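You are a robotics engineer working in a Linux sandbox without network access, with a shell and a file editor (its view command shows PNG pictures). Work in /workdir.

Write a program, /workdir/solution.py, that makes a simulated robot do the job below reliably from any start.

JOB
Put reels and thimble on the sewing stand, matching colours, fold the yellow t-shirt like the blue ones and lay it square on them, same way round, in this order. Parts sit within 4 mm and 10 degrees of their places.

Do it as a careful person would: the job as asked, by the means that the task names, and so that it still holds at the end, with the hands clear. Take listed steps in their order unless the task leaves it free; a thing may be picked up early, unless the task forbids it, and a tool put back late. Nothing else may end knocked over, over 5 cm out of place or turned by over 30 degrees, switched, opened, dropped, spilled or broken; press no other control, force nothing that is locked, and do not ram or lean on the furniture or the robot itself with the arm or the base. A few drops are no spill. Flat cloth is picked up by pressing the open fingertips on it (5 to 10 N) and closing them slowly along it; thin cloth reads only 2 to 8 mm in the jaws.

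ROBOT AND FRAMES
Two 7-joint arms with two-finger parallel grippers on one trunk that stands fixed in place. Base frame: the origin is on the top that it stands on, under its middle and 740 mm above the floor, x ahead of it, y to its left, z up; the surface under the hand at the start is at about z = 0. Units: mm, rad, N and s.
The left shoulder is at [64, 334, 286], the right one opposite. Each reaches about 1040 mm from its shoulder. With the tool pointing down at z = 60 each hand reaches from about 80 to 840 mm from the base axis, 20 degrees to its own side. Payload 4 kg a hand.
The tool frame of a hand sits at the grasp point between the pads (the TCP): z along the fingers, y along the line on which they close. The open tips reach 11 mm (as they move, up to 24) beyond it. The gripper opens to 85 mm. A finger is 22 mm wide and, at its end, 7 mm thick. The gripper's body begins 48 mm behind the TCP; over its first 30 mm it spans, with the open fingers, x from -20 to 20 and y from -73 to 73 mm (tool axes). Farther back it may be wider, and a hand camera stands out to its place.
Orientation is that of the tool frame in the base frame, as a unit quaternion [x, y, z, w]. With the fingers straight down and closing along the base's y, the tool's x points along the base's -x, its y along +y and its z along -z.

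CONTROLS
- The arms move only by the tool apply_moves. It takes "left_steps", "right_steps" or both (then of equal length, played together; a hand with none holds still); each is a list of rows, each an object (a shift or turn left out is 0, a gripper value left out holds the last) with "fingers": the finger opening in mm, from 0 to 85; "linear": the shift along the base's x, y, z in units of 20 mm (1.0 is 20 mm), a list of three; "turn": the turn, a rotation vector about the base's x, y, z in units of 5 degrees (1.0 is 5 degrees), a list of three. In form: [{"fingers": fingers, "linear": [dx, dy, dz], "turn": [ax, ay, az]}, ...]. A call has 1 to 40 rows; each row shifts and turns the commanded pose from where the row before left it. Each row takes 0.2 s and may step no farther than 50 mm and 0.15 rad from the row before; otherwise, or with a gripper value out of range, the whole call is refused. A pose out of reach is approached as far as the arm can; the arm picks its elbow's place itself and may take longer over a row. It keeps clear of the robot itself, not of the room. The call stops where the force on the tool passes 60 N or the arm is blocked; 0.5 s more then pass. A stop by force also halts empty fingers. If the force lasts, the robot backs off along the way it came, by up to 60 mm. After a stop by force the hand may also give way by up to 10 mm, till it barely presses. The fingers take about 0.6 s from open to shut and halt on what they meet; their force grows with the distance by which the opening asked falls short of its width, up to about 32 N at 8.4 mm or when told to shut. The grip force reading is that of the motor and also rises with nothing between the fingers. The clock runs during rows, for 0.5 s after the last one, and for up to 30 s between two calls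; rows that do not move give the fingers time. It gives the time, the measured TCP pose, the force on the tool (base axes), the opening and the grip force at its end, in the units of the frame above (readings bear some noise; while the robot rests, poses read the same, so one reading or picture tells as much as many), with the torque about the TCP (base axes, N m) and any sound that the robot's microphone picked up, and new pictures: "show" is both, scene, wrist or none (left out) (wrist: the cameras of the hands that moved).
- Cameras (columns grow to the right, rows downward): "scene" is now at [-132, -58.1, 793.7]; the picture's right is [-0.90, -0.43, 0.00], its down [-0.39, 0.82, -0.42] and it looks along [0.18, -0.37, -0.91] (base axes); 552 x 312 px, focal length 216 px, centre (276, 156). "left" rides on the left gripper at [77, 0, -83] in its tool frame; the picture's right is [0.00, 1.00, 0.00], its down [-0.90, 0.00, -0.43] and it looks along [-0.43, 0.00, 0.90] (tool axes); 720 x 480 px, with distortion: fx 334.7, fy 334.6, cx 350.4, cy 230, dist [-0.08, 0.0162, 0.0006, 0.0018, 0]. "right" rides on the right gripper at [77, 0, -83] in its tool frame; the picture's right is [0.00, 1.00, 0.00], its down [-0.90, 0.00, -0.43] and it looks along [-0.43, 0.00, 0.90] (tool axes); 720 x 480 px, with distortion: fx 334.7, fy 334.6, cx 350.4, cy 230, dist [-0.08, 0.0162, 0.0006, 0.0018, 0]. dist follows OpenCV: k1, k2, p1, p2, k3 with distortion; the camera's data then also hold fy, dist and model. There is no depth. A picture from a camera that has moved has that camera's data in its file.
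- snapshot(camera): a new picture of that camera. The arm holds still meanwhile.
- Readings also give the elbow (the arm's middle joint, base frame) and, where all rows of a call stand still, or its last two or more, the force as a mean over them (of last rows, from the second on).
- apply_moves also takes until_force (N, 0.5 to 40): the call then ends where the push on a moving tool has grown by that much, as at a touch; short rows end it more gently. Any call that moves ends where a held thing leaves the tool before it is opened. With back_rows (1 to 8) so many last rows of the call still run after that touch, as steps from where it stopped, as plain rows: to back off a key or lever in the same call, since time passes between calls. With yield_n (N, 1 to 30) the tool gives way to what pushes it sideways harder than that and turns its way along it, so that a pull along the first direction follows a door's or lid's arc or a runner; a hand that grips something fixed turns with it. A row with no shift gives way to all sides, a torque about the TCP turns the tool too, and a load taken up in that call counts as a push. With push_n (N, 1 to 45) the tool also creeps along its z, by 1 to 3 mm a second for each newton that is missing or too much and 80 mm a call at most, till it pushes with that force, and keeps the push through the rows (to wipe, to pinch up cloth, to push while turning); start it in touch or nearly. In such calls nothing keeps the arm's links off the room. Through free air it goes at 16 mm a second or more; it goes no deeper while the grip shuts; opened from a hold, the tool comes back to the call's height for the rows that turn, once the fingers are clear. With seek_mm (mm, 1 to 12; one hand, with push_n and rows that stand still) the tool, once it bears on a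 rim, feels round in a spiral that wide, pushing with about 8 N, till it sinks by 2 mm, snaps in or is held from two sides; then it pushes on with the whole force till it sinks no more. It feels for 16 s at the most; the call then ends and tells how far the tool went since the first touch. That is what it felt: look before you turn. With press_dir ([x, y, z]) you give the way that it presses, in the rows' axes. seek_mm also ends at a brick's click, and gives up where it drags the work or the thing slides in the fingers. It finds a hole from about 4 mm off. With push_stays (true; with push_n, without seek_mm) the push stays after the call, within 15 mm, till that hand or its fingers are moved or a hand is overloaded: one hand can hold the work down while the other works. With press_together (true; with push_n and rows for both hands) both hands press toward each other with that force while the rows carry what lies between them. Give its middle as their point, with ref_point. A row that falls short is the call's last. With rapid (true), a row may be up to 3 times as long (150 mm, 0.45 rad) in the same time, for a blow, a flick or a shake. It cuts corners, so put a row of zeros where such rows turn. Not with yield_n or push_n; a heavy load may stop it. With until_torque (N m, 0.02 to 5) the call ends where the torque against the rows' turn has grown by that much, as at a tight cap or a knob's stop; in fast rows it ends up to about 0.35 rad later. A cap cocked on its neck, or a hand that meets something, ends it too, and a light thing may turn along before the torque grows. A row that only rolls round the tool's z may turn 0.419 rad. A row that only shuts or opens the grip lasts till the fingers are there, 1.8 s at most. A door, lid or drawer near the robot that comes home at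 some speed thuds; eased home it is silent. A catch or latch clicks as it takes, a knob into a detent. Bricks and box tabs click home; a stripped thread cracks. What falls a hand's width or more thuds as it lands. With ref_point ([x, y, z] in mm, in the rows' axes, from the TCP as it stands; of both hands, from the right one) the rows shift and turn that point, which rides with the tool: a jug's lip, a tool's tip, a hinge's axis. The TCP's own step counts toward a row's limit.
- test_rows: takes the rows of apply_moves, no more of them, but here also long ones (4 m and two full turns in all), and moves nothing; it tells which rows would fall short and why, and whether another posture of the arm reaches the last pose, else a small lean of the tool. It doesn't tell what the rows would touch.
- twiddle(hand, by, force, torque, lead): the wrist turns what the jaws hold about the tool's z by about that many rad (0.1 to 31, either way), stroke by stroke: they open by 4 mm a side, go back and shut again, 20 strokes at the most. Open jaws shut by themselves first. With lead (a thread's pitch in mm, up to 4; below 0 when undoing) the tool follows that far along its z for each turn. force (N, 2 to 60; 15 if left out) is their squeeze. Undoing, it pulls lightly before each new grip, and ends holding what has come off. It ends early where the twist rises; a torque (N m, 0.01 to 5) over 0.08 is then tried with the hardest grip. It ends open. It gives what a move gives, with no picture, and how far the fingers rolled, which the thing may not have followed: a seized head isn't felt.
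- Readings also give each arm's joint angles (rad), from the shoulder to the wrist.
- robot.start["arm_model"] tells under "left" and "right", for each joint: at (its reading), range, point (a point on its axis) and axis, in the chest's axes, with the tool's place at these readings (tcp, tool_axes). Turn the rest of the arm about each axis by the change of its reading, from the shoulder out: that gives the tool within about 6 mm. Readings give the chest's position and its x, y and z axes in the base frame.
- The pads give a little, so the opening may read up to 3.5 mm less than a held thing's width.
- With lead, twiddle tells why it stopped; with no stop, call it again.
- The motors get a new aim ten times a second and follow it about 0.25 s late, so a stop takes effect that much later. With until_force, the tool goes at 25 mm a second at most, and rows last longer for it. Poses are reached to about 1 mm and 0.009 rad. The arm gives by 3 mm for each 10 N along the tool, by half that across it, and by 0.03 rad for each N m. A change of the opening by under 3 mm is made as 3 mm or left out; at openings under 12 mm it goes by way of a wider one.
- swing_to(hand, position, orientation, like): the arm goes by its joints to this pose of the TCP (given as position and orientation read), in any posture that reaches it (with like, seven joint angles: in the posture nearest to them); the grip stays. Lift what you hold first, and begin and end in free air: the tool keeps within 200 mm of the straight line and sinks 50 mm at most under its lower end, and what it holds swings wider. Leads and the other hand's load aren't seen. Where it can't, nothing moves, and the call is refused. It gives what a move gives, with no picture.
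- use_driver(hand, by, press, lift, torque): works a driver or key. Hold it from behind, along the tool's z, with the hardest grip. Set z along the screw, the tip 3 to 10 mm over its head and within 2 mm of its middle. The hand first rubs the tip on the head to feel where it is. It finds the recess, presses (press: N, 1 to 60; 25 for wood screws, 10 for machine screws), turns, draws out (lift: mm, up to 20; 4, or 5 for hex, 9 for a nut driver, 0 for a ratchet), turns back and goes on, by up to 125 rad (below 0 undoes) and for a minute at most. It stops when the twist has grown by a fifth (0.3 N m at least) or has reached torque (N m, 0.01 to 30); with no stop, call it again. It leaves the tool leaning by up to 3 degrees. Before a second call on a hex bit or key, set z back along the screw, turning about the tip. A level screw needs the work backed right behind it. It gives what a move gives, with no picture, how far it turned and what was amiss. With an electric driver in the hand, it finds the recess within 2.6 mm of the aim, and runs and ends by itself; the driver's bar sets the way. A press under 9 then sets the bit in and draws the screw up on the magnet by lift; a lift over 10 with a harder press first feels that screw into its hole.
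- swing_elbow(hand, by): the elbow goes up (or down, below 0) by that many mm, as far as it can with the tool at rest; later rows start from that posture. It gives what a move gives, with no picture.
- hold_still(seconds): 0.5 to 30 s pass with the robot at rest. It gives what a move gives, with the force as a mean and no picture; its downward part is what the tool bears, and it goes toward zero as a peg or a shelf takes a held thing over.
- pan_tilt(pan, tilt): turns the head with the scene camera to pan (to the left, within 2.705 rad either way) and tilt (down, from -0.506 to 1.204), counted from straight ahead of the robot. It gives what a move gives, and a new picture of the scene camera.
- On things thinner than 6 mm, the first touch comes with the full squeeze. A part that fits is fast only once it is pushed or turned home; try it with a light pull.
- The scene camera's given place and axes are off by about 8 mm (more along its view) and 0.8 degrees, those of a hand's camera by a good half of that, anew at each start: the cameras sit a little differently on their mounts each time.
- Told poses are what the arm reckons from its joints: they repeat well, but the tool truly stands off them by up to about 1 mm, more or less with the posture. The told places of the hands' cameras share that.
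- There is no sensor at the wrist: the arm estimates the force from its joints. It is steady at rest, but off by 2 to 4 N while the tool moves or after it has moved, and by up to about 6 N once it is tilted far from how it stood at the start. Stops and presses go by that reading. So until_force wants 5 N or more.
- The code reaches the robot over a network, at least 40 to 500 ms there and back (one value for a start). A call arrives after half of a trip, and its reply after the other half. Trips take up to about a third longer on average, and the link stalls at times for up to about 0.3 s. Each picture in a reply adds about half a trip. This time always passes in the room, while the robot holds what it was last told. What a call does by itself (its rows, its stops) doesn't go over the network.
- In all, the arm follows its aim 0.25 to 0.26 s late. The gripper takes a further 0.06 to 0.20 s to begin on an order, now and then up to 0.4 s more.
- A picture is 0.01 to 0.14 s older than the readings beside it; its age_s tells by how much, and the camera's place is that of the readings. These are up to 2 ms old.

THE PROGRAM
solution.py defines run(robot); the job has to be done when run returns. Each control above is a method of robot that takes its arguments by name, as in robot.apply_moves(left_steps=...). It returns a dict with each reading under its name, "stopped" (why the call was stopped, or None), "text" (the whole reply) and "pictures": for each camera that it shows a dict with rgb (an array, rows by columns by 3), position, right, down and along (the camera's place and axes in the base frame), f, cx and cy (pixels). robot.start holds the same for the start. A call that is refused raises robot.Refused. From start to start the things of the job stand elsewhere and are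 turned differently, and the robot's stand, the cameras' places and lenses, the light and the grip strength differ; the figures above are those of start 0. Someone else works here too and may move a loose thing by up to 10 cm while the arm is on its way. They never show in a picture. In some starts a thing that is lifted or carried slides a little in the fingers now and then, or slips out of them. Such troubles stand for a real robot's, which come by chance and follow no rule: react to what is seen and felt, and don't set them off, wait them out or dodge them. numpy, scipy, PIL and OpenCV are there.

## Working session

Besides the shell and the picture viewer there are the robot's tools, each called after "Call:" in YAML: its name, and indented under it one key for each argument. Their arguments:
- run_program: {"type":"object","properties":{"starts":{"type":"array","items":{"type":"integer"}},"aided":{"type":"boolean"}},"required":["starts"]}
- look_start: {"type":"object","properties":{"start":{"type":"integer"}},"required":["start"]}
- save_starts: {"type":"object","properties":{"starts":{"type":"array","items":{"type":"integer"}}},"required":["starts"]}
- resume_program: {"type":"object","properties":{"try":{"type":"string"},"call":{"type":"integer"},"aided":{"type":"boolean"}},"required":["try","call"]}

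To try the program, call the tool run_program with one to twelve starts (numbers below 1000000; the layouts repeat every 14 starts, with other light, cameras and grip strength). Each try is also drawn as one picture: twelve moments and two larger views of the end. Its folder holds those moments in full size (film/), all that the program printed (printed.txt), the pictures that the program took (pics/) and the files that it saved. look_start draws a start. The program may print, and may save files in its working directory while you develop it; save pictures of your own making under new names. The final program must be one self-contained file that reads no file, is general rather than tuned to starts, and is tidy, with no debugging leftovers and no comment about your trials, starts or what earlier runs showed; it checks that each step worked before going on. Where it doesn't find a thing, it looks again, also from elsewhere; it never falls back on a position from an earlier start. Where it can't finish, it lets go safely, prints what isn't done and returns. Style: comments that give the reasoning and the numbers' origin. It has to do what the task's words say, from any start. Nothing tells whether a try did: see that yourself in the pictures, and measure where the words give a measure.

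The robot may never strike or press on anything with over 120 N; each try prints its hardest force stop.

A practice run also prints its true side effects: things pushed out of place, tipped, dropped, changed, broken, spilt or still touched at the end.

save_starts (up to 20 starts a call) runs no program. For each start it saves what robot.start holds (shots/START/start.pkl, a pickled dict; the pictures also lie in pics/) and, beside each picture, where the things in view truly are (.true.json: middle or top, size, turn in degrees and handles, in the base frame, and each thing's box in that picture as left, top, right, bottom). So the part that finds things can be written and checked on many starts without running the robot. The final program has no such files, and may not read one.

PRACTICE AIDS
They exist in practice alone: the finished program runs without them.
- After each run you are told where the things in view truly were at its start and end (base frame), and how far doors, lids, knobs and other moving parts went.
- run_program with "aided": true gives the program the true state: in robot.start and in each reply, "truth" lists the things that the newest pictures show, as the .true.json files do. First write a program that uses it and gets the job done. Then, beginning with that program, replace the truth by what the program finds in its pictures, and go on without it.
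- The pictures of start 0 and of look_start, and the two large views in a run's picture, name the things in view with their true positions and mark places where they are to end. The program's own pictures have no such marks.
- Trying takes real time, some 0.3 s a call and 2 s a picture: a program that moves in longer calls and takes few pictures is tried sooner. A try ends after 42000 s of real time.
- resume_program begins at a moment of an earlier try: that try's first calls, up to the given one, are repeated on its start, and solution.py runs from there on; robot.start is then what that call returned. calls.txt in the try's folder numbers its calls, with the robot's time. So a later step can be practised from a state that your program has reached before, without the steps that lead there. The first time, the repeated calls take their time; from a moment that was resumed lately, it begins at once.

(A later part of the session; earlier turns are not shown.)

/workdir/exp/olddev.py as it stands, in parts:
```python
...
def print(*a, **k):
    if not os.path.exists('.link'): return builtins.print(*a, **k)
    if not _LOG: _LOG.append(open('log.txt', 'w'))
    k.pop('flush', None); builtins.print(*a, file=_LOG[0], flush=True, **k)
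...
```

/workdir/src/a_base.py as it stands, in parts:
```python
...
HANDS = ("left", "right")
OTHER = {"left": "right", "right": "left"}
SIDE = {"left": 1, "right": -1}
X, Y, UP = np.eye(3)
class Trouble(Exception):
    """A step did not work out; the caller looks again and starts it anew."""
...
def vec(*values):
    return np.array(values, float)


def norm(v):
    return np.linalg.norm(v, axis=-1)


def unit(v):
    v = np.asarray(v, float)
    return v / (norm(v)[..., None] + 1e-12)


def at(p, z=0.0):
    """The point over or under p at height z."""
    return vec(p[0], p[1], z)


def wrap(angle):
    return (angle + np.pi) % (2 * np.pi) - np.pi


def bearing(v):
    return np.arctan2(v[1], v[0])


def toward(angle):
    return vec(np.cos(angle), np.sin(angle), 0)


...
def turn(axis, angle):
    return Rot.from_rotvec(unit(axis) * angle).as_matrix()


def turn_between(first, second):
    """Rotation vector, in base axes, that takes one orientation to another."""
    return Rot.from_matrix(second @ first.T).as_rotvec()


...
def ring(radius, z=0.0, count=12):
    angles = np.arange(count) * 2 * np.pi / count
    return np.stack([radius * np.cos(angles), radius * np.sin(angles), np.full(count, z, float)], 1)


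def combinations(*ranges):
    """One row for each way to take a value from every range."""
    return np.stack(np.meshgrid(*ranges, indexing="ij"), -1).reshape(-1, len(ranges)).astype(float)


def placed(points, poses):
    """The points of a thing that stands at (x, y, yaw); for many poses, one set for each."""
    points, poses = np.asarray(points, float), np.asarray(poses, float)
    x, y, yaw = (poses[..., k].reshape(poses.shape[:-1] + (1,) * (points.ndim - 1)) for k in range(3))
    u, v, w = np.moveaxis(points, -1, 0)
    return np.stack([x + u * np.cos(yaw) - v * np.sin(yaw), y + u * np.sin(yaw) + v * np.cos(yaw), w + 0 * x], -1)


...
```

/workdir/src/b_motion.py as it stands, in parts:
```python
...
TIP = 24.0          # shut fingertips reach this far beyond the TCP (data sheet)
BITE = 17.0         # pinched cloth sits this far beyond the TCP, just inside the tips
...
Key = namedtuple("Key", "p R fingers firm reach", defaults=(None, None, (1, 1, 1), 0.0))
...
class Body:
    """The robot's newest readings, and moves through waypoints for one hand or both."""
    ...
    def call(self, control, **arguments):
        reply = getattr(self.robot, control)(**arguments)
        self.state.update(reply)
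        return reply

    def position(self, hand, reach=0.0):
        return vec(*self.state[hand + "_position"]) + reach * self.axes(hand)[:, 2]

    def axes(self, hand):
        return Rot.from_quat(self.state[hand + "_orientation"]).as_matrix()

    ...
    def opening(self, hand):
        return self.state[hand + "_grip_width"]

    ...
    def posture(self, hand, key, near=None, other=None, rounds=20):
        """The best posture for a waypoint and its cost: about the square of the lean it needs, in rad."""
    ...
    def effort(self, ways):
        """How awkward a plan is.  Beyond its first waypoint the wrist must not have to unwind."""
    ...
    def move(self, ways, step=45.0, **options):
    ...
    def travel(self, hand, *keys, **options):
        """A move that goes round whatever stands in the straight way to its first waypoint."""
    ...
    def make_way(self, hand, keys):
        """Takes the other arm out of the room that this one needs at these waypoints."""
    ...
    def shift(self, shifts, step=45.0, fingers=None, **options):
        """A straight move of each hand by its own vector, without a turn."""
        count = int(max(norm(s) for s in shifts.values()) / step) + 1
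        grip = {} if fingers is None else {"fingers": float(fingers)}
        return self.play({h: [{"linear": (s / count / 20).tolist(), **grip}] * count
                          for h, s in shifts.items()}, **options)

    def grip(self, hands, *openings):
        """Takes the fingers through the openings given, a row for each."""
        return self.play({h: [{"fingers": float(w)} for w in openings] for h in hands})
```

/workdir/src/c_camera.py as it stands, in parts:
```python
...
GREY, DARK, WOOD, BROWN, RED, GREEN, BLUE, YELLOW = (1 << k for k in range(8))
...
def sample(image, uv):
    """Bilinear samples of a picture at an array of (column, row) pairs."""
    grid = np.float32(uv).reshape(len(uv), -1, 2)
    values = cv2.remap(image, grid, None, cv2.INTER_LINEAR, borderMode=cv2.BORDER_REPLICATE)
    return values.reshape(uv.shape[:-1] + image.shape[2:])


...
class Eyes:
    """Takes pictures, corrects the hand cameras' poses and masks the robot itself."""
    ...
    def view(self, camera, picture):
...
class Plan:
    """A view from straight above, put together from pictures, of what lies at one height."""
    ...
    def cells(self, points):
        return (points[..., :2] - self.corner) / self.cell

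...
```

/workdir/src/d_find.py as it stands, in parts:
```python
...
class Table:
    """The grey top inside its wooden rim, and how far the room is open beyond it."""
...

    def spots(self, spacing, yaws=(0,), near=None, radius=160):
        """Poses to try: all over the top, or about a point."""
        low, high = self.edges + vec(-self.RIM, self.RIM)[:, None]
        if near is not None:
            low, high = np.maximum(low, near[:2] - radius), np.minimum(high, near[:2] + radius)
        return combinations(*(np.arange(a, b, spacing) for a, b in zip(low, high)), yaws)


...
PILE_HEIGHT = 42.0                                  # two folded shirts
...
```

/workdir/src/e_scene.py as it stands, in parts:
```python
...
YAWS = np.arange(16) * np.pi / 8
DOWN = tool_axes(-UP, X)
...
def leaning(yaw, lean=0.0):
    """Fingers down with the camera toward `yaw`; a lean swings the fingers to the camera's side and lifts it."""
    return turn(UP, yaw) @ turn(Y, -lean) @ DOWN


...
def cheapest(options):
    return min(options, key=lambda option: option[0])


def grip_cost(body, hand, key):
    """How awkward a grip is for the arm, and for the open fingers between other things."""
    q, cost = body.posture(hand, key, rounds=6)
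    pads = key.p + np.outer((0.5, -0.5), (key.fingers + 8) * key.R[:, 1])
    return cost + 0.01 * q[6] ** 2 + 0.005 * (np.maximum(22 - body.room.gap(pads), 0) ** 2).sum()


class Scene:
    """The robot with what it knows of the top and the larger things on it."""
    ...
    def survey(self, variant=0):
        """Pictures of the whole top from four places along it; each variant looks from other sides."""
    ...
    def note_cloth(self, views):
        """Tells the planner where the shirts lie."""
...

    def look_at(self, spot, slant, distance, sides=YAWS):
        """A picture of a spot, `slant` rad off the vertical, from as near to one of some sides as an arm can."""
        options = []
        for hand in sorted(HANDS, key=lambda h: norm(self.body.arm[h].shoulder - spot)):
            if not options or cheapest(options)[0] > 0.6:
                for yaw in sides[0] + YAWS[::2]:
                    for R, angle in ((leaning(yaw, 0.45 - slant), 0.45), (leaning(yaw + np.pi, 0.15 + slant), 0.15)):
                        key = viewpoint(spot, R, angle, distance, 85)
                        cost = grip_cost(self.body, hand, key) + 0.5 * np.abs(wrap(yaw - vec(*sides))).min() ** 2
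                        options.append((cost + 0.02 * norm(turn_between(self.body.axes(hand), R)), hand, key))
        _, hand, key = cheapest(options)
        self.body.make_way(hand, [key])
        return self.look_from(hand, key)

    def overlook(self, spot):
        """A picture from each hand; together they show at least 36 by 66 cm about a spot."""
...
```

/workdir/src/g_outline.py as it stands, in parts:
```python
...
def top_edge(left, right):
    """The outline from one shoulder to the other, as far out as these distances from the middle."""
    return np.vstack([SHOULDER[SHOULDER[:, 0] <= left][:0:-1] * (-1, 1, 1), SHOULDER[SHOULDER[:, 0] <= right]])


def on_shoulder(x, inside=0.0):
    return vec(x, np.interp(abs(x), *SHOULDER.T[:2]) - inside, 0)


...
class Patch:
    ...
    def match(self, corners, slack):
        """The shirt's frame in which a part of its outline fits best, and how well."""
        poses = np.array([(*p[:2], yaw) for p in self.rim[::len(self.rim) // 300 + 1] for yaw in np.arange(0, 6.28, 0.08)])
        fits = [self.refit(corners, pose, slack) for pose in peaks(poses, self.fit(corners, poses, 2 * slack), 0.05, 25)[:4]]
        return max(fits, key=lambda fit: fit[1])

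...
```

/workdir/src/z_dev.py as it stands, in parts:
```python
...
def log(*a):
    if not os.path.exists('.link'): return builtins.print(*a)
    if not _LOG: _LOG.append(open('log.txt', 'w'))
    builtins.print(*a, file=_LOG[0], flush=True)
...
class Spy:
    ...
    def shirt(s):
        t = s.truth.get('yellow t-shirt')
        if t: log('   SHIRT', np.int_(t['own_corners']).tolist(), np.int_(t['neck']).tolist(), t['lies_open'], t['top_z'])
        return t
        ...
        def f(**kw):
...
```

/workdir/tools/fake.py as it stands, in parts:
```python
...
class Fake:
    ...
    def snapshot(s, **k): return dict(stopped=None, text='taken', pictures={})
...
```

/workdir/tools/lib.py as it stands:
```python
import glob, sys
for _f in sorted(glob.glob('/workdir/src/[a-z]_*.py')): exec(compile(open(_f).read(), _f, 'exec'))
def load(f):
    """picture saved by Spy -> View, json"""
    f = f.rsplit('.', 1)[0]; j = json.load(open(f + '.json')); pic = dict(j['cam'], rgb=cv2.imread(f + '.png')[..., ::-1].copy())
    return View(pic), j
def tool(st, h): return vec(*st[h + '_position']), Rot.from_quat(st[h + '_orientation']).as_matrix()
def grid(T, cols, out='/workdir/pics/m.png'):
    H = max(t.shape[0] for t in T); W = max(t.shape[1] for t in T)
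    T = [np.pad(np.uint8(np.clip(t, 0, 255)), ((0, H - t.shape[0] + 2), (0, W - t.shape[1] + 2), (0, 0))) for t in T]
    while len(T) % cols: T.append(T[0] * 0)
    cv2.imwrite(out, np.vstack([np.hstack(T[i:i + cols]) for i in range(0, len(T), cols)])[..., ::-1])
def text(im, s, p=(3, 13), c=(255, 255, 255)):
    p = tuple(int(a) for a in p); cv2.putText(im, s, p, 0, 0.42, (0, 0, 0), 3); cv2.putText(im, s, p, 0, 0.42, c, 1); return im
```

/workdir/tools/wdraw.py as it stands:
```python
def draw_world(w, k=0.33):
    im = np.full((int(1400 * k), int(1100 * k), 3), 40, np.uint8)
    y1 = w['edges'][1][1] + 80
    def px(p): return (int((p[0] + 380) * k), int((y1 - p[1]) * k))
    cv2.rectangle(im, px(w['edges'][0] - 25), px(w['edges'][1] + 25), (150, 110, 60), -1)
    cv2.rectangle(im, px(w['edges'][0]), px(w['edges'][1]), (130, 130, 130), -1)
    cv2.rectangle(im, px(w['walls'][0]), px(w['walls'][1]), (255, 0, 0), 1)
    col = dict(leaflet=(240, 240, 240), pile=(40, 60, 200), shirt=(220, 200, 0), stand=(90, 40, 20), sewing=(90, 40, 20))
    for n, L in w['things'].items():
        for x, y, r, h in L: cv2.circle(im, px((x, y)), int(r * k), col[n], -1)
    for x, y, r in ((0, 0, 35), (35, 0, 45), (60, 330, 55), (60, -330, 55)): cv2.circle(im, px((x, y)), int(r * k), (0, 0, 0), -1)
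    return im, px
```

```bash
cd /workdir && cat > src/h_pair.py <<'EOF'


# ---------------------------------------------------------------- cloth in two hands

# Both hands, as the ends of a level line: they are `half` mm to either side of (x, y, z) and
# face along `angle`, with the fingertips trailing by `lean`.  Beyond 90 degrees the arms cross.
Line = namedtuple("Line", "x y z angle half lean")
LEVEL = (25, 1, 3)      # firmness that keeps both fingertips equally high
LOOSE = (1, 1, 3)


def ends(lines, hand):
    x, y, z, angle, half, _ = np.moveaxis(np.asarray(lines, float), -1, 0)
    return np.stack([x - SIDE[hand] * half * np.sin(angle), y + SIDE[hand] * half * np.cos(angle), z], -1)


def line_through(left, right):
    return Line(*(left + right) / 2, wrap(bearing(left - right) - np.pi / 2), norm(left - right) / 2, 0)


def laid_out(path, sites):
    """The lines of a path (rows: ahead, z, half, lean) at sites (x, y, angle, 1 forward or -1 backward)."""
    x, y, angle, way = np.moveaxis(np.asarray(sites, float), -1, 0)[..., None]
    ahead, z, half, lean = np.transpose(path)
    return np.stack(np.broadcast_arrays(x + way * ahead * np.cos(angle), y + way * ahead * np.sin(angle),
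                                        z, angle, half, way * lean), -1)


class Pair:
    """Pinches cloth and carries it in both hands."""

    def __init__(self, scene):
        self.body, self.table = scene.body, scene.table
        self.yaws = dict.fromkeys(HANDS, 0.0)   # where each hand's camera is, counted from the line's angle

    def line(self):
        return line_through(*(self.body.position(h, BITE) for h in HANDS))

    def holds(self, hand):
        return 0.6 < self.body.opening(hand) < 22

    def keys(self, lines, yaws=None, fingers=None, firm=LOOSE):
        return {h: [Key(ends(line, h), turn(UP, line[3]) @ turn(Y, line[5]) @ leaning(yaw), fingers, firm, BITE)
                    for line in lines] for h, yaw in (yaws or self.yaws).items()}

    def sweep(self, first, last):
        """Lines from one to another, bowed out so that hands and hanging cloth pass in front of mast and feet."""
        first, last = vec(*first), vec(*last)
        count = int(max(abs(last[3] - first[3]) / 0.5, norm(last[:2] - first[:2]) / 110)) + 1
        lines, posts = np.linspace(first, last, count + 1)[1:], np.array(self.body.room.fixed)[:, :2]
        for line in lines[:-1]:
            while norm(np.linspace(ends(line, "left"), ends(line, "right"), 7)[:, None, :2] - posts).min() < 160:
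                line[0] += 10
        return list(lines)

    # ---- planning

    def awkward(self, lines):
        """A quick measure of how hard some lines are to reach, good enough to rank thousands of sites."""
        cost = np.maximum(np.abs(lines[..., 3]) - 1.2, 0) ** 2
        for hand, arm in self.body.arm.items():
            points = ends(lines, hand)
            out = norm(points[..., :2] - arm.shoulder[:2])
            cost += (np.maximum(270 - out, 0) / 130) ** 2 + (np.maximum(out - 750, 0) / 250) ** 2
            cost += (np.maximum(100 - self.body.room.gap(points + 110 * UP), 0) / 50) ** 2
        return cost.sum(-1)

    def sites(self, path, footprint, ways=(1, -1), angles=np.linspace(-0.6, 0.6, 7)):
        """Costs and sites, best first, at which cloth can be laid; a footprint's rows are ahead, across and
        how far the cloth may hang over the table's edge there."""
        trials = np.array([(*spot, way) for spot in self.table.spots(20, angles) for way in ways if spot[0] > 0])
        points = placed(footprint * (1, 1, 0) + 30 * UP, trials[:, :3] + np.outer(trials[:, 3] < 0, np.pi * UP))
        inside = self.table.inside(points) + self.table.RIM + footprint[:, 2]
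        fits = inside.min(1) > -30
        trials, gap = trials[fits], self.body.room.gap(points[fits])
        costs = ((np.maximum(20 - inside[fits], 0) / 15) ** 2 + (np.maximum(20 - gap, 0) / 25) ** 2
                 + (np.maximum(110 - gap, 0) / 400) ** 2).sum(1) + self.awkward(laid_out(path, trials))
        return [(costs[k], trials[k]) for k in np.argsort(costs)[:6]]

    def choose(self, options, twist):
        """The easiest of some (cost, line to pinch, lines to lay); the fingers close at `twist` to the line."""
        def hand_cost(hand, yaw, lines):
            found = [self.body.posture(hand, key, rounds=5) for key in self.keys(lines, {hand: yaw})[hand]]
            wrists = np.array([q[6] for q, _ in found])
            return sum(cost for _, cost in found) + 0.01 * (wrists ** 2).sum() + 50 * (np.ptp(wrists) > 4.4)

        plans = []
        for cost, take, lay in sorted(options, key=lambda o: o[0] + self.awkward(np.array([o[1], o[2][-1]])))[:4]:
            lines = [take, *lay[::2], lay[-1]]
            yaws = {h: min((twist, twist - np.pi), key=lambda yaw: hand_cost(h, yaw, lines)) for h in HANDS}
            plans.append((cost + self.body.effort(self.keys(lines, yaws)), yaws, take, lay))
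            log('   OPTION', round(cost, 2), round(plans[-1][0], 2), vec(*take), lay[-1], vec(*yaws.values()))
        _, self.yaws, take, lay = cheapest(plans)
        return take, lay

    # ---- moving

    def pinch(self, grips):
        """Sets the open fingertips on cloth that lies at each key's height, and shuts them."""
        body = self.body
        body.move({h: [key._replace(p=key.p + z * UP) for z in (110, 30)] for h, key in grips.items()})
        # The lowest corner of the shut fingers is to graze what lies under the cloth.
        lows = {h: body.position(h, TIP - 0.5)[2] - 11 * abs(body.axes(h)[2, 0]) for h in grips}
        body.shift({h: (key.p[2] - lows[h]) * UP for h, key in grips.items()}, step=10)
        body.grip(grips, 0)
        if not all(self.holds(h) for h in grips):
            self.let_go(grips)
            raise Trouble("the fingers shut on nothing")

    def take(self, line, opening):
        """Pinches with both hands at the ends of a line."""
        here = self.line()
        way = self.sweep(here._replace(half=max(here.half, 140)), line._replace(z=line.z + 200, half=max(line.half, 140)))
        self.body.move(self.keys(way[len(way) // 2 - 1:], fingers=opening))
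        self.pinch({h: keys[0] for h, keys in self.keys([line], fingers=opening, firm=LEVEL).items()})

    def lay(self, lines, via=()):
        """Carries the cloth to the first line and lays it along the others."""
        start = Line(*via[-1]) if len(via) else self.line()
        top = start._replace(z=lines[0][2] + 25, half=lines[0][4])
        self.body.move(self.keys([*via, top, *self.sweep(top, lines[0])]))
        self.body.call("hold_still", seconds=0.5)  # the swing dies down
        PEEK('hang')
        self.body.move(self.keys(lines[1:]), step=28)
        PEEK('laid')
        self.let_go(HANDS)

    def let_go(self, hands, opening=30):
        self.body.grip(hands, opening)
        self.body.shift({h: 30 * UP - 50 * self.body.axes(h)[:, 2] for h in hands}, step=28)
EOF
cat > src/i_shirt.py <<'EOF'


# ---------------------------------------------------------------- folding

def mirrored(*rows):
    return np.array([(ahead, side * across, spare) for ahead, across, spare in rows for side in (1, -1)], float)


PRM = dict(hold=135, slack=8, lean=0.6, twist=0.0, open=45, low=60, lean2=0.5, near=115)


class Folding:
    """Spreads the yellow shirt, folds its hem under and folds its sides under while laying it on the pile."""

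    def __init__(self, scene):
        self.scene, self.body, self.pair = scene, scene.body, Pair(scene)
        self.spot, self.pile, self.lane = None, None, None

    # ---- looking

    def roughly(self, name):
        if name not in self.body.room.things:
            self.scene.note_cloth(self.scene.survey())
        if name not in self.body.room.things:
            raise Trouble(f"the {name} is not to be seen")
        return at(np.mean(self.body.room.things.pop(name), 0))

    def find_pile(self):
        spot = at(self.roughly("pile"), PILE_HEIGHT)
        patch = Patch([self.scene.look_at(spot, 0.0, 400, aims=(0.2, 0.2))], spot, BLUE, PILE_HEIGHT - 4, 260)
        self.pile, score = patch.match(FOLDED, 4)
        log('   PILE', self.pile * (1, 1, 57.3), round(score, 2))
        self.note_pile()

    def note_pile(self):
        spots = placed(combinations((-62, 0, 62), (-25, -78, -132, -185), [0]), self.pile)
        self.body.room.things["pile"] = [(x, y, 38, PILE_HEIGHT + 3) for x, y, _ in spots]

    def look(self):
        for _ in range(3):
            spot, self.spot = self.roughly("shirt") if self.spot is None else self.spot, None
            patch = Patch(self.scene.overlook(spot), spot, YELLOW)
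            self.spot = patch.middle
            if norm(patch.middle - spot) < 70:
                break
        return patch

    # ---- spreading

    def find_lane(self):
        strip = combinations((-80, 0, 80), np.linspace(-230, 230, 7), [0])
        self.lane = at(self.pair.sites([(0, 50, 200, 0)], strip, (1,), (0,))[0][1])

    def grab(self, patch):
        """Takes the shirt anywhere, in one hand."""
        body = self.body
        spots = patch.points[::7]
        room = np.minimum(patch.depth(spots), 30) + 0.3 * np.minimum(body.room.gap(spots), 130)
        spot = spots[np.argmax(room - 0.02 * norm(spots - self.lane))]
        options = [(grip_cost(body, h, key) + 0.02 * norm(turn_between(body.axes(h), key.R)), h, key) for h in HANDS
                   for key in [Key(at(spot, 50), leaning(yaw), 45, LEVEL, BITE) for yaw in YAWS[::4]]]
        _, hand, key = cheapest(options)
        body.make_way(hand, [key])
        body.travel(hand, key._replace(p=at(spot, 160)), key)
        body.shift({hand: -50 * UP}, step=5, until_force=6)
        body.grip([hand], 0)
        if not self.pair.holds(hand):
            self.pair.let_go([hand])
            raise Trouble("the fingers shut on nothing")
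        return hand

    def trail(self, hand, length):
        """Lets the shirt hang from one hand and draws it along the lane; the other hand takes its far end."""
        body, other = self.body, OTHER[hand]

        def keys(*rows):
            return [Key(at(self.lane + SIDE[hand] * along * Y, z), DOWN, fingers, LOOSE, BITE) for along, z, fingers in rows]

        body.move({hand: keys((40, length - 170, None)), other: keys((-200, 240, None))})
        reply = body.move({hand: keys((-200, length + 30, None), (40, length - 110, None), (270, 170, None)),
                           other: keys((-450, 330, 85), (-300, 280, 85), (-120, 220, 85))}, show="wrist")
        points = Patch([self.scene.eyes.view(other, reply["pictures"][other])], self.lane, YELLOW).points
        away = norm(points - at(body.position(hand))) * ((points - body.position(hand))[:, 1] * SIDE[hand] < 0)
        end = at(points[away > away.max() - 8].mean(0))
        inward = unit(at(body.position(hand) - end))
        self.pair.pinch({other: Key(end + 5 * inward, leaning(bearing(inward) - SIDE[hand] * np.pi / 2), 30, LEVEL, BITE)})
        return other

    def stretch(self):
        """Pulls the hands apart till the cloth between them is taut; gives its length."""
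        body, pair = self.body, self.pair
        pair.yaws = dict.fromkeys(HANDS, 0.0)
        half = pair.line().half - 5
        body.move(pair.keys([Line(*self.lane[:2], 330, 0, half, 0)]))
        body.shift({h: SIDE[h] * max(280 - half, 1) * Y for h in HANDS}, step=4, until_force=6)
        return 2 * pair.line().half

    def spread(self, hand):
        """Lays the shirt down from a hold along its diagonal, which shows the collar and one sleeve."""
        hand = self.trail(hand, 330)
        for _ in range(3):
            hand = self.trail(hand, 500)
            length = self.stretch()
            log('   LENGTH', round(length))
            if length > 500:
                break
        half = length / 2 - 8
        footprint = mirrored((-305, 50, 0), (-295, 140, 0), (-200, 190, 0), (-90, 240, 0), (0, 260, 70), (0, 160, 70), (0, 55, 70))
        options = []
        for drag in (70, 10):
            path = [(-320 - drag, 360, half, 0), (-200 - drag, 230, half, 0.2), (0, 25, half, 0.4)]
            options += [(cost - drag / 100, laid_out(path, site)) for cost, site in self.pair.sites(path, footprint)[:2]]
        lines = cheapest((cost + self.body.effort(self.pair.keys(lines)), lines) for cost, lines in options)[1]
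        self.spot = at(0.4 * lines[0] + 0.6 * lines[-1])
        self.pair.lay(lines)

    # ---- folding

    def halve(self, pose, face, reaches):
        """Hangs the shirt from its shoulders and lays it down hem first, then back over the hem, front up."""
        spots = placed([on_shoulder(x, 8) for x in reaches], pose)
        half, options = norm(spots[0] - spots[1]) / 2, []
        y = on_shoulder(half, 8)[1]
        hang, loose = SHIRT_LENGTH + y, half - PRM['slack']
        path = [(20, hang + 30, loose, 0), (-60, hang - 28, loose, -0.1), (-203, hang - 103, loose, -0.2), (-212, hang - 183, loose, 0),
                (-130, hang - 238, loose, 0.3), (y, 20, half - 2, PRM['lean'])]
        footprint = mirrored((10, 50, 0), (-40, 150, 0), (-110, 220, 20), (-212, 155, 0), (-212, 50, 0))
        for take in (line_through(*spots), line_through(*spots[::-1])):
            way = face * np.sign(toward(take.angle) @ toward(pose[2] + np.pi / 2))
            options += [(cost, take, laid_out(path, site)) for cost, site in self.pair.sites(path, footprint, (way,))[:2]]
        take, lines = self.pair.choose(options, np.pi / 2)
        self.pair.take(take, 30)
        self.spot = at(lines[4])
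        self.pair.lay(lines, [take._replace(**dict(zip("xyz", placed((0, -110, 170), pose))))])

    def finish(self, pose, length):
        """Lifts the halved shirt along the line of one side fold and lays it on the pile, both sides under."""
        options, top = [], on_shoulder(FOLD_HALF, 14)[1]
        middle = placed((0, (top - length + 14) / 2 + (length - FOLD_LENGTH) / 2, 0), self.pile)
        half = (top + length - 14) / 2
        path = np.array([(70, 370, half - 5, 0), (-35, 250, half - 5, 0), (-92, 188, half - 5, 0), (-40, 140, half - 5, 0.1),
                         (40, PRM['low'], half - 3, 0.3), (FOLD_HALF, 20, half, PRM['lean2'])]) + (0, PILE_HEIGHT, 0, 0)
        for side, order in combinations((1, -1), (1, -1)):
            spots = placed([(side * FOLD_HALF, top, 0), (side * FOLD_HALF, 14 - length, 0)][::int(order)], pose)
            site = (*middle[:2], wrap(self.pile[2] + np.pi * (order < 0)), side * order)
            options.append((0, line_through(*spots), laid_out(path, site)))
        take, lines = self.pair.choose(options, PRM['twist'])
        self.pair.take(take, PRM['open'])
        self.spot = at(middle)
        self.pair.lay(lines, [take._replace(**dict(zip("xyz", placed((0, -110, 170), pose))))])
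EOF
python3 - <<'EOF'
e = open('/workdir/src/e_scene.py').read()
e = e.replace("def look_at(self, spot, slant, distance, sides=YAWS):", "def look_at(self, spot, slant, distance, sides=YAWS, aims=(0.45, 0.15)):")
e = e.replace("for R, angle in ((leaning(yaw, 0.45 - slant), 0.45), (leaning(yaw + np.pi, 0.15 + slant), 0.15)):", "for R, angle in zip((leaning(yaw, aims[0] - slant), leaning(yaw + np.pi, aims[1] + slant)), aims):")
open('/workdir/src/e_scene.py', 'w').write(e)
EOF
cat >> src/z_dev.py <<'EOF'
def PEEK(tag):
    if os.path.exists('.link'):
        old, SPY.tag = SPY.tag, tag; SPY.snapshot(camera='scene'); SPY.tag = old; SPY.shirt()
EOF
cat > tools/dryc.py <<'EOF'
"""dry run of the cloth moves with a made-up shirt"""
exec(open('/workdir/tools/lib.py').read()); exec(open('/workdir/tools/fake.py').read()); exec(open('/workdir/tools/wdraw.py').read())
W = pickle.load(open('/workdir/tools/worlds.pkl', 'rb')); T = []
if not os.environ.get('LOG'): log = lambda *a: None
PRM.update(eval(os.environ.get('PRM', '{}')))
class P2:
    def __init__(s, views, middle, kind, *a): s.points = END[0] + ring(3)
    def depth(s, p): return p[:, 0] * 0 + 40
Patch = P2; END = [0]
FULL = np.vstack([top_edge(245, 245), [(160, -171, 0), (155, -209, 0), (-155, -209, 0), (-160, -171, 0)]])
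for arg in sys.argv[1:]:
    s, v = map(int, arg.split(':')); w = W[s]; f = Fake(s); t0 = time.time()
    rp = f.reply; f.reply = lambda text='': dict(rp(text), pictures={} if os.environ.get('LOG') == '2' else {h: None for h in HANDS})
    sc = Scene.__new__(Scene); b = sc.body = Body(f); sc.eyes = Eyes.__new__(Eyes); sc.eyes.view = lambda *a: None
    sc.table = tb = Table.__new__(Table); tb.edges, tb.walls, tb.middle = w['edges'], w['walls'], at(w['edges'].mean(0))
    b.room.low, b.room.high = tb.walls; b.room.things = dict(w['things']); f.room = b.room
    b.room.things['stand'] = [(*w['things']['stand'][0][:2], 72, 90)]
    sc.survey(); f.t = 0; f.bad = []
    F = Folding(sc); F.pile = w['pile'].copy()
    if s == 13: F.pile = vec(*placed((0, -207, 0), F.pile)[:2], F.pile[2] + np.pi)
    F.note_pile(); heap = F.roughly('shirt'); im, px = draw_world(dict(w, things=b.room.things))
    def poly(P, c): cv2.polylines(im, [np.int32([px(p) for p in P])], True, c)
    LAY = []; lay = F.pair.lay; F.pair.lay = lambda L, via=(): (LAY.append(L), lay(L, via))
    tr = F.trail
    def trail(hand, length): END[0] = F.lane - SIDE[hand] * (20 if length < 400 else 220) * Y; return tr(hand, length)
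    F.trail = trail
    def stage(n):
        print(' ', n, round(f.t), *f.bad, end=';'); f.bad = []
    print(arg, end='')
    try:
        sc.look_at(at(placed((0, -103, 0), F.pile), 42), 0, 400, aims=(.2, .2)); sc.overlook(heap); F.find_lane(); poly([F.lane + 230 * Y, F.lane - 230 * Y], (0, 0, 0)); END[0] = heap
        h = F.grab(P2(0, 0, 0)); stage('grab'); F.spread(h); stage('spread')
        L = LAY[-1]; u = unit(at(L[-1] - L[0])); sd = (1, -1)[v % 2]; vv = np.cross(UP, u) * sd; m = at(L[-1])
        poly([m + 260 * vv, m - 260 * vv, m - 140 * vv - 305 * u, m + 90 * vv - 265 * u], (255, 255, 0))
        pose = vec(*(m - 205 * u + 130 * vv)[:2], bearing(-0.74 * u + 0.67 * vv) - np.pi / 2)
        sc.overlook(F.spot); F.halve(pose, (1, -1)[v // 2], (-135, 135)); stage('halve')
        L = LAY[-1]; u = unit(at(L[-1] - L[3])); pose = vec(*(at(L[-1]) + 42 * u)[:2], bearing(u) - np.pi / 2); poly(placed(FULL, pose), (255, 0, 255))
        sc.overlook(F.spot); F.finish(pose, 209); stage('finish'); L = LAY[-1]
        for h, c in zip(HANDS, ((255, 0, 0), (0, 255, 0))): cv2.circle(im, px(ends(L[-1], h)), 4, c, -1)
    except Trouble as e: stage('TROUBLE ' + str(e))
    print(' cpu', round(time.time() - t0)); T.append(text(im[:, 60:], arg))
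grid(T, 5 if len(T) != 12 else 4)
EOF
python3 tools/dryc.py 0:0 1:1 2:2 3:3 4:0 5:1 7:2 8:3 10:0 11:1 12:2 13:3
```

```text
0:0  grab 16;  TROUBLE the left hand did not get where it should 36  SHORT left row 11 15mm 0.00rad q=[1.27, 1.55, -2.37, 0.03, 1.3, 0.06, -0.26] JUMP 0.7  SHORT left row 0 11mm 0.00rad q=[1.27, 1.5, -0.53, 0.04, -1.76, 0.02, 0.96] JUMP 1.0; cpu 3
1:1  grab 17;  spread 53;  halve 78  ARMS -5  ARMS 3  ROOM -41  ROOM -41  ROOM -40;  finish 135  ROOM -8; cpu 9
2:2  grab 25;  spread 75  SHORT left row 11 11mm 0.00rad q=[1.19, 1.54, -1.76, 0.03, 0.17, 0.07, 0.32] JUMP 0.7  SHORT left row 2 7mm 0.01rad q=[0.57, 1.39, 0.38, 0.03, -0.61, 2.04, -0.63];  halve 113  ARMS 4  ARMS -52  ARMS -12;  finish 159; cpu 13
3:3  grab 21;  spread 69  JUMP 1.2  SHORT left row 2 7mm 0.01rad q=[0.59, 1.39, 0.09, 0.03, -0.33, 2.0, -0.66];  halve 98;  finish 156; cpu 11
4:0  grab 21;  spread 66  SHORT left row 1 7mm 0.00rad q=[1.19, 1.49, 0.18, 0.03, -2.04, 0.12, 0.55] JUMP 0.7;  halve 96;  finish 131; cpu 8
5:1  grab 12;  spread 58  ROOM -23  ROOM -2;  TROUBLE the left hand did not get where it should 99  ROOM -32  ROOM -19  SHORT left row 11 6mm 0.00rad q=[-0.85, 1.41, 3.05, 1.75, 0.07, 2.04, 1.99] ROOM -17 JUMP 1.3; cpu 7
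7:2  grab 32;  spread 70  ROOM -16  ROOM -16  ROOM -9;  halve 102  ROOM -1  ROOM -1  JUMP 0.6;  finish 160  SHORT left row 2 13mm 0.02rad q=[1.32, 1.23, -0.06, 0.39, 0.01, 2.04, 0.02]; cpu 14
8:3  grab 24;  spread 74  SHORT left row 12 3mm 0.00rad q=[1.32, 1.54, -2.99, 0.03, 0.81, 0.06, 1.07] JUMP 1.3;  halve 101;  finish 153  ARMS -17; cpu 11
10:0  grab 15;  spread 62  ROOM -30  ROOM -19;  halve 155  ARMS 1  ARMS -38  ARMS -46 ROOM -34  ARMS -25 ROOM -40  ROOM -20  ROOM -12  ROOM -12  ROOM -85  ARMS -68 ROOM -50  ARMS -60 ROOM -63  ARMS -38 ROOM -43  ARMS -33 ROOM -60  ARMS -47 ROOM -67  ROOM -49  ROOM -54  ROOM -47  ROOM -55  ROOM -6;  finish 226  ARMS -1  ARMS -1; cpu 14
11:1  grab 31;  spread 71  ROOM -85  ROOM -85  ROOM -86;  halve 104  ROOM -64  ROOM -32  ROOM -60  ROOM -61  ROOM -61  ROOM -51  ARMS -4;  finish 165  ARMS 0  ARMS 0; cpu 13
12:2  grab 24;  spread 60;  halve 97  ARMS -2  ARMS -42  ARMS -47  ROOM -3  ROOM -3  ROOM -10;  finish 129; cpu 11
13:3  grab 16;  spread 62;  halve 84;  finish 146  ARMS 4; cpu 9
```

View /workdir/pics/m.png

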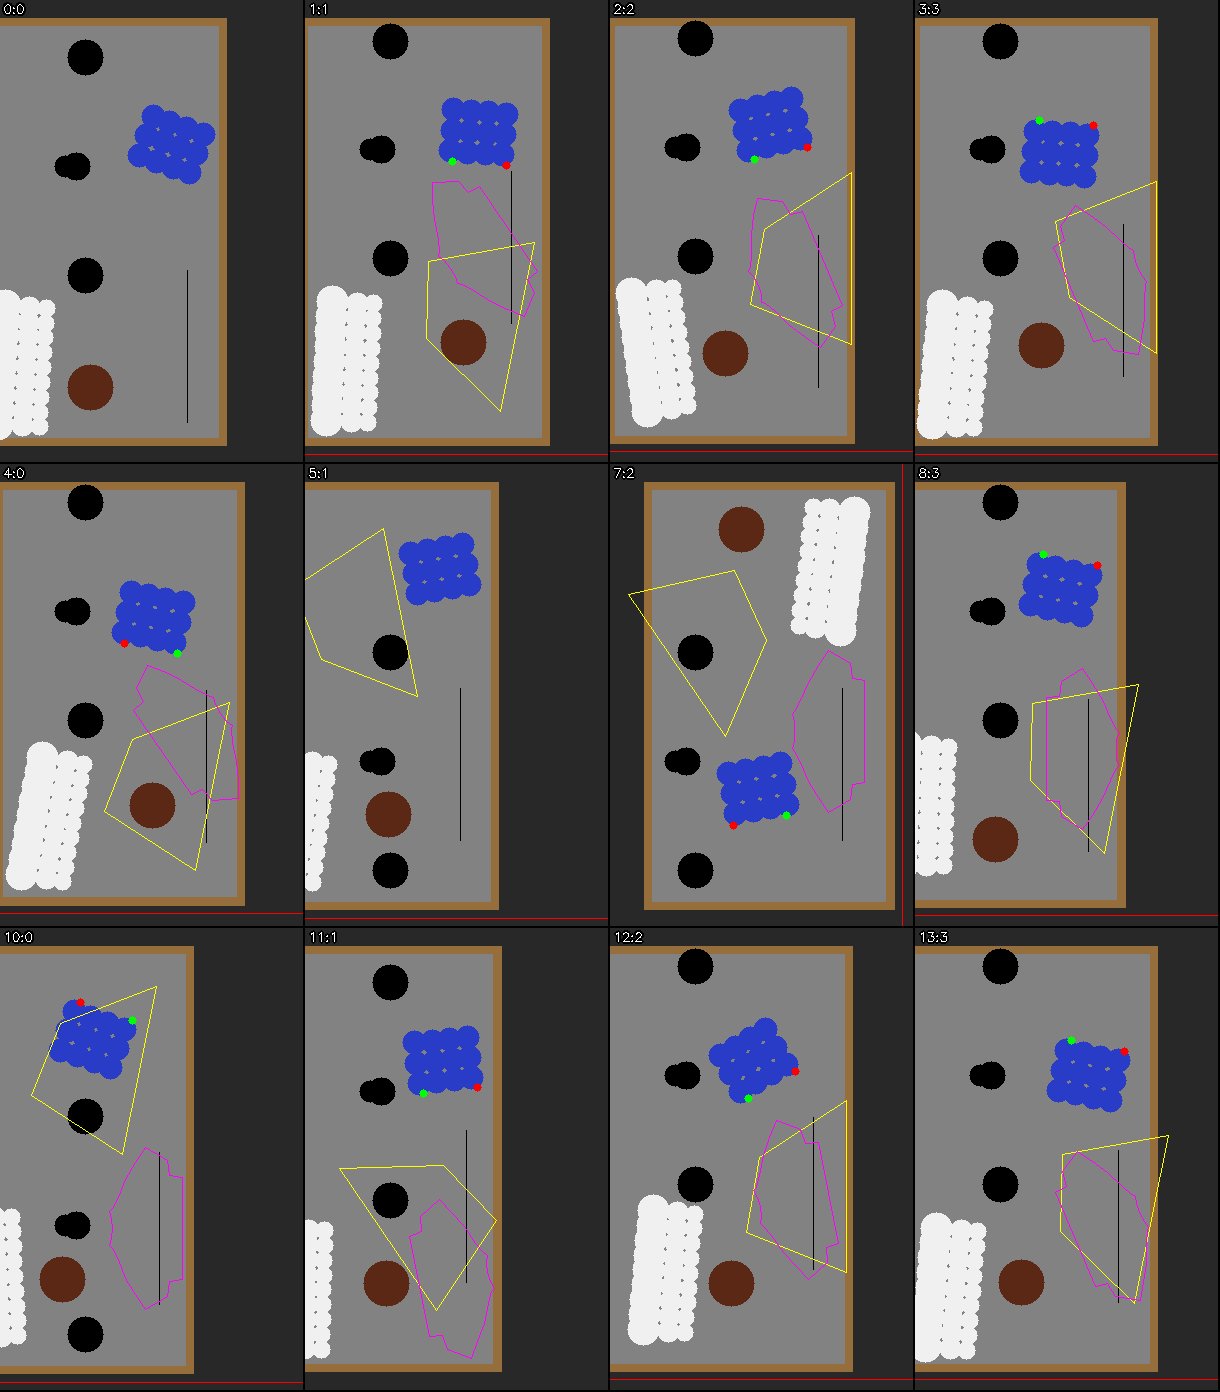

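```bash
cd /workdir && python3 - <<'EOF'
p = open('src/h_pair.py').read()
i = p.index('    def sites('); j = p.index('    def choose(')
p = p[:i] + '''    def sites(self, path, shape, ways=(1, -1), angles=np.linspace(-0.6, 0.6, 9)):
        """The best sites at which to lay cloth, each with its cost.  The rows of `shape` give, for some
        distances ahead, the cloth's half width and how far it may hang over the table's edge there."""
        ahead, halves, spares = np.transpose(shape)
        cloth = np.array([(a, s * np.interp(a, ahead, halves), 0) for s in np.linspace(-1, 1, 9)
                          for a in np.linspace(ahead[0], ahead[-1], 6)])
        floor = Plan([], self.table.middle, 900, cell=10.0, z=PILE_HEIGHT)
        gap = self.body.room.gap(floor.points)
        crowding = np.float32((np.maximum(20 - gap, 0) / 25) ** 2 + (np.maximum(110 - gap, 0) / 600) ** 2)
        trials = np.array([(*spot, way) for spot in self.table.spots(20, angles, margin=70) for way in ways])
        costs = self.awkward(laid_out(path, trials))
        trials, costs = (a[np.argsort(costs)[:len(costs) // 3]] for a in (trials, costs))
        points = placed(cloth, trials[:, :3] + np.outer(trials[:, 3] < 0, np.pi * UP))
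        over = 15 - self.table.inside(points) - self.table.RIM - np.interp(cloth[:, 0], ahead, spares)
        costs += (sample(crowding, floor.cells(points)) + (np.maximum(over, 0) / 20) ** 2).sum(1)
        return [(costs[k], trials[k]) for k in np.argsort(costs)[:2]]

''' + p[j:]
p = p.replace('''            cost += (np.maximum(100 - self.body.room.gap(points + 110 * UP), 0) / 50) ** 2
''', '''            cost += (np.maximum(100 - self.body.room.gap(points + 110 * UP), 0) / 50) ** 2
''')
p = p.replace('''            out = norm(points[..., :2] - arm.shoulder[:2])
            cost += (np.maximum(270 - out, 0) / 130) ** 2 + (np.maximum(out - 750, 0) / 250) ** 2''', '''            near, far = norm(points[..., :2] - arm.shoulder[:2]), norm(points + 150 * UP - arm.shoulder)
            cost += (np.maximum(270 - near, 0) / 130) ** 2 + (np.maximum(far - 750, 0) / 200) ** 4''')
open('src/h_pair.py', 'w').write(p)
d = open('src/d_find.py').read()
d = d.replace("def spots(self, spacing, yaws=(0,), near=None, radius=160):", "def spots(self, spacing, yaws=(0,), near=None, radius=160, margin=RIM):").replace("vec(-self.RIM, self.RIM)[:, None]", "vec(-margin, margin)[:, None]")
open('src/d_find.py', 'w').write(d)
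s = open('src/i_shirt.py').read()
i = s.index('def mirrored'); j = s.index('PRM =')
s = s[:i] + s[j:]
s = s.replace('''        strip = combinations((-80, 0, 80), np.linspace(-230, 230, 7), [0])
        self.lane = at(self.pair.sites([(0, 50, 200, 0)], strip, (1,), (0,))[0][1])''', '''        path = [(0, 0, 220, 0), (0, 0, 0, 0), (0, 500, -180, 0)]
        self.lane = at(self.pair.sites(path, [(-90, 230, 0), (90, 230, 0)], (1,), (0,))[0][1])''')
s = s.replace("footprint = mirrored((-305, 50, 0), (-295, 140, 0), (-200, 190, 0), (-90, 240, 0), (0, 260, 70), (0, 160, 70), (0, 55, 70))", "shape = [(-300, 140, 0), (-60, 250, 10), (0, 260, 70)]")
s = s.replace("footprint = mirrored((10, 50, 0), (-40, 150, 0), (-110, 220, 20), (-212, 155, 0), (-212, 50, 0))", "shape = [(-212, 165, 0), (-120, 220, 10), (-35, 160, 0), (10, 100, 0)]")
s = s.replace("sites(path, footprint)[:2]", "sites(path, shape)").replace("sites(path, footprint, (way,))[:2]", "sites(path, shape, (way,))")
open('src/i_shirt.py', 'w').write(s)
EOF
python3 tools/dryc.py 0:0 1:1 2:2 3:3 4:0 5:1 7:2 8:3 10:0 11:1 12:2 13:3 | cut -c1-400
```

```text
0:0  grab 16;  TROUBLE the right hand did not get where it should 58  ROOM -12  ROOM -64  SHORT right row 1 12mm 0.01rad q=[-3.05, 0.46, -1.45, 2.53, 0.74, 1.78, 0.49] ROOM -1 JUMP 1.7  SHORT right row 0 19mm 0.02rad q=[-3.05, 0.14, -1.46, 2.53, 0.88, 1.5, 0.86] ROOM -3; cpu 2
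1:1  grab 17;  spread 52  SHORT left row 2 6mm 0.01rad q=[0.51, 1.38, 0.12, 0.03, -0.34, 1.96, -0.58];  halve 75  ROOM -7;  finish 106  ROOM -2; cpu 11
2:2  grab 25;  spread 61  SHORT left row 2 6mm 0.01rad q=[0.55, 1.38, 0.51, 0.03, -0.74, 1.97, -0.61];  halve 100;  finish 144  ROOM -1; cpu 11
3:3  grab 21;  spread 56  SHORT left row 2 5mm 0.01rad q=[0.56, 1.38, -0.01, 0.03, -0.23, 1.92, -0.64];  halve 80;  finish 138  ARMS -10; cpu 11
4:0  grab 21;  spread 57  SHORT left row 2 4mm 0.00rad q=[0.55, 1.38, 0.06, 0.03, -0.29, 1.91, -0.62] JUMP 0.7;  halve 87  ARMS 4  ARMS -9;  finish 129  ROOM -69  ROOM -69  ROOM -69; cpu 15
5:1  grab 12;  spread 57  ROOM -84  ROOM -69  ROOM -73;  halve 114  ROOM -70  ROOM -36  ROOM -42  ROOM -48  ROOM -44  ROOM -44  ROOM -43  ROOM -36  ROOM -87  ARMS -5 ROOM -53  ARMS -46 ROOM -69  ARMS -54 ROOM -54  ROOM -6  ROOM -3  ROOM -4;  finish 227  ROOM -2  ROOM -3  ROOM -3  ROOM -13  ROOM -24  ROOM -25  ARMS 0 ROOM -28  ARMS -30 ROOM -31  ARMS -24 ROOM -30  ARMS -13 ROOM -50  ARMS -22 ROOM -
7:2  grab 32;  spread 72  ROOM -16  ROOM -73  ROOM -63  ROOM -60;  halve 100  ROOM -36  ROOM -49  ROOM -38;  finish 155  ARMS -3  ARMS -0  SHORT left row 2 13mm 0.02rad q=[1.32, 1.23, -0.06, 0.39, 0.01, 2.04, 0.02]; cpu 13
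8:3  grab 24;  spread 146  ROOM -20  ROOM -56  ROOM -78  ROOM -58  ROOM -29  ARMS -4  ARMS -22  ARMS -45  SHORT right row 12 7mm 0.01rad q=[1.29, 0.38, -1.48, 2.53, -1.52, -0.67, 2.53] ARMS -53 JUMP 1.3  ARMS -47 ROOM -14  ARMS 2 ROOM -7  ARMS 2 ROOM -1  ARMS -16  ROOM -24  SHORT left row 2 3mm 0.00rad q=[0.77, 1.39, 0.0, 0.03, -0.3, 1.88, -0.86];  halve 171;  finish 234  ARMS 3  ARMS -7  ARMS -5 
10:0  grab 15;  spread 55  ROOM -15;  halve 102  ARMS -42 ROOM -36 JUMP 0.7  ARMS -63 ROOM -50  ARMS -47 ROOM -45  ROOM -65  ROOM -55  ROOM -78;  finish 171  ROOM -43  ARMS -7 ROOM -37  ARMS -53 ROOM -48  ARMS -55 ROOM -51  ROOM -0  ARMS -2 ROOM -74  ARMS -28 ROOM -53  ARMS 3 ROOM -24  ROOM -17  ROOM -17  ROOM -16  ROOM -4  ARMS -11 ROOM -3  ARMS -13  ARMS -28  ARMS -10 ROOM -22  ARMS -12  ROOM -2
11:1  grab 31;  spread 108  ROOM -62  ROOM -59  ROOM -60  ROOM -7;  halve 138;  finish 198  JUMP 0.6; cpu 13
12:2  grab 24;  spread 59  SHORT left row 2 5mm 0.01rad q=[0.55, 1.38, 0.56, 0.03, -0.79, 1.96, -0.6];  halve 91  ROOM -15;  finish 136  ROOM -19; cpu 11
13:3  grab 16;  spread 54  SHORT right row 2 8mm 0.01rad q=[-0.5, 1.39, 0.18, 0.03, 0.04, 2.0, 0.57];  halve 84;  finish 139  ARMS -1  ARMS -2; cpu 12
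```

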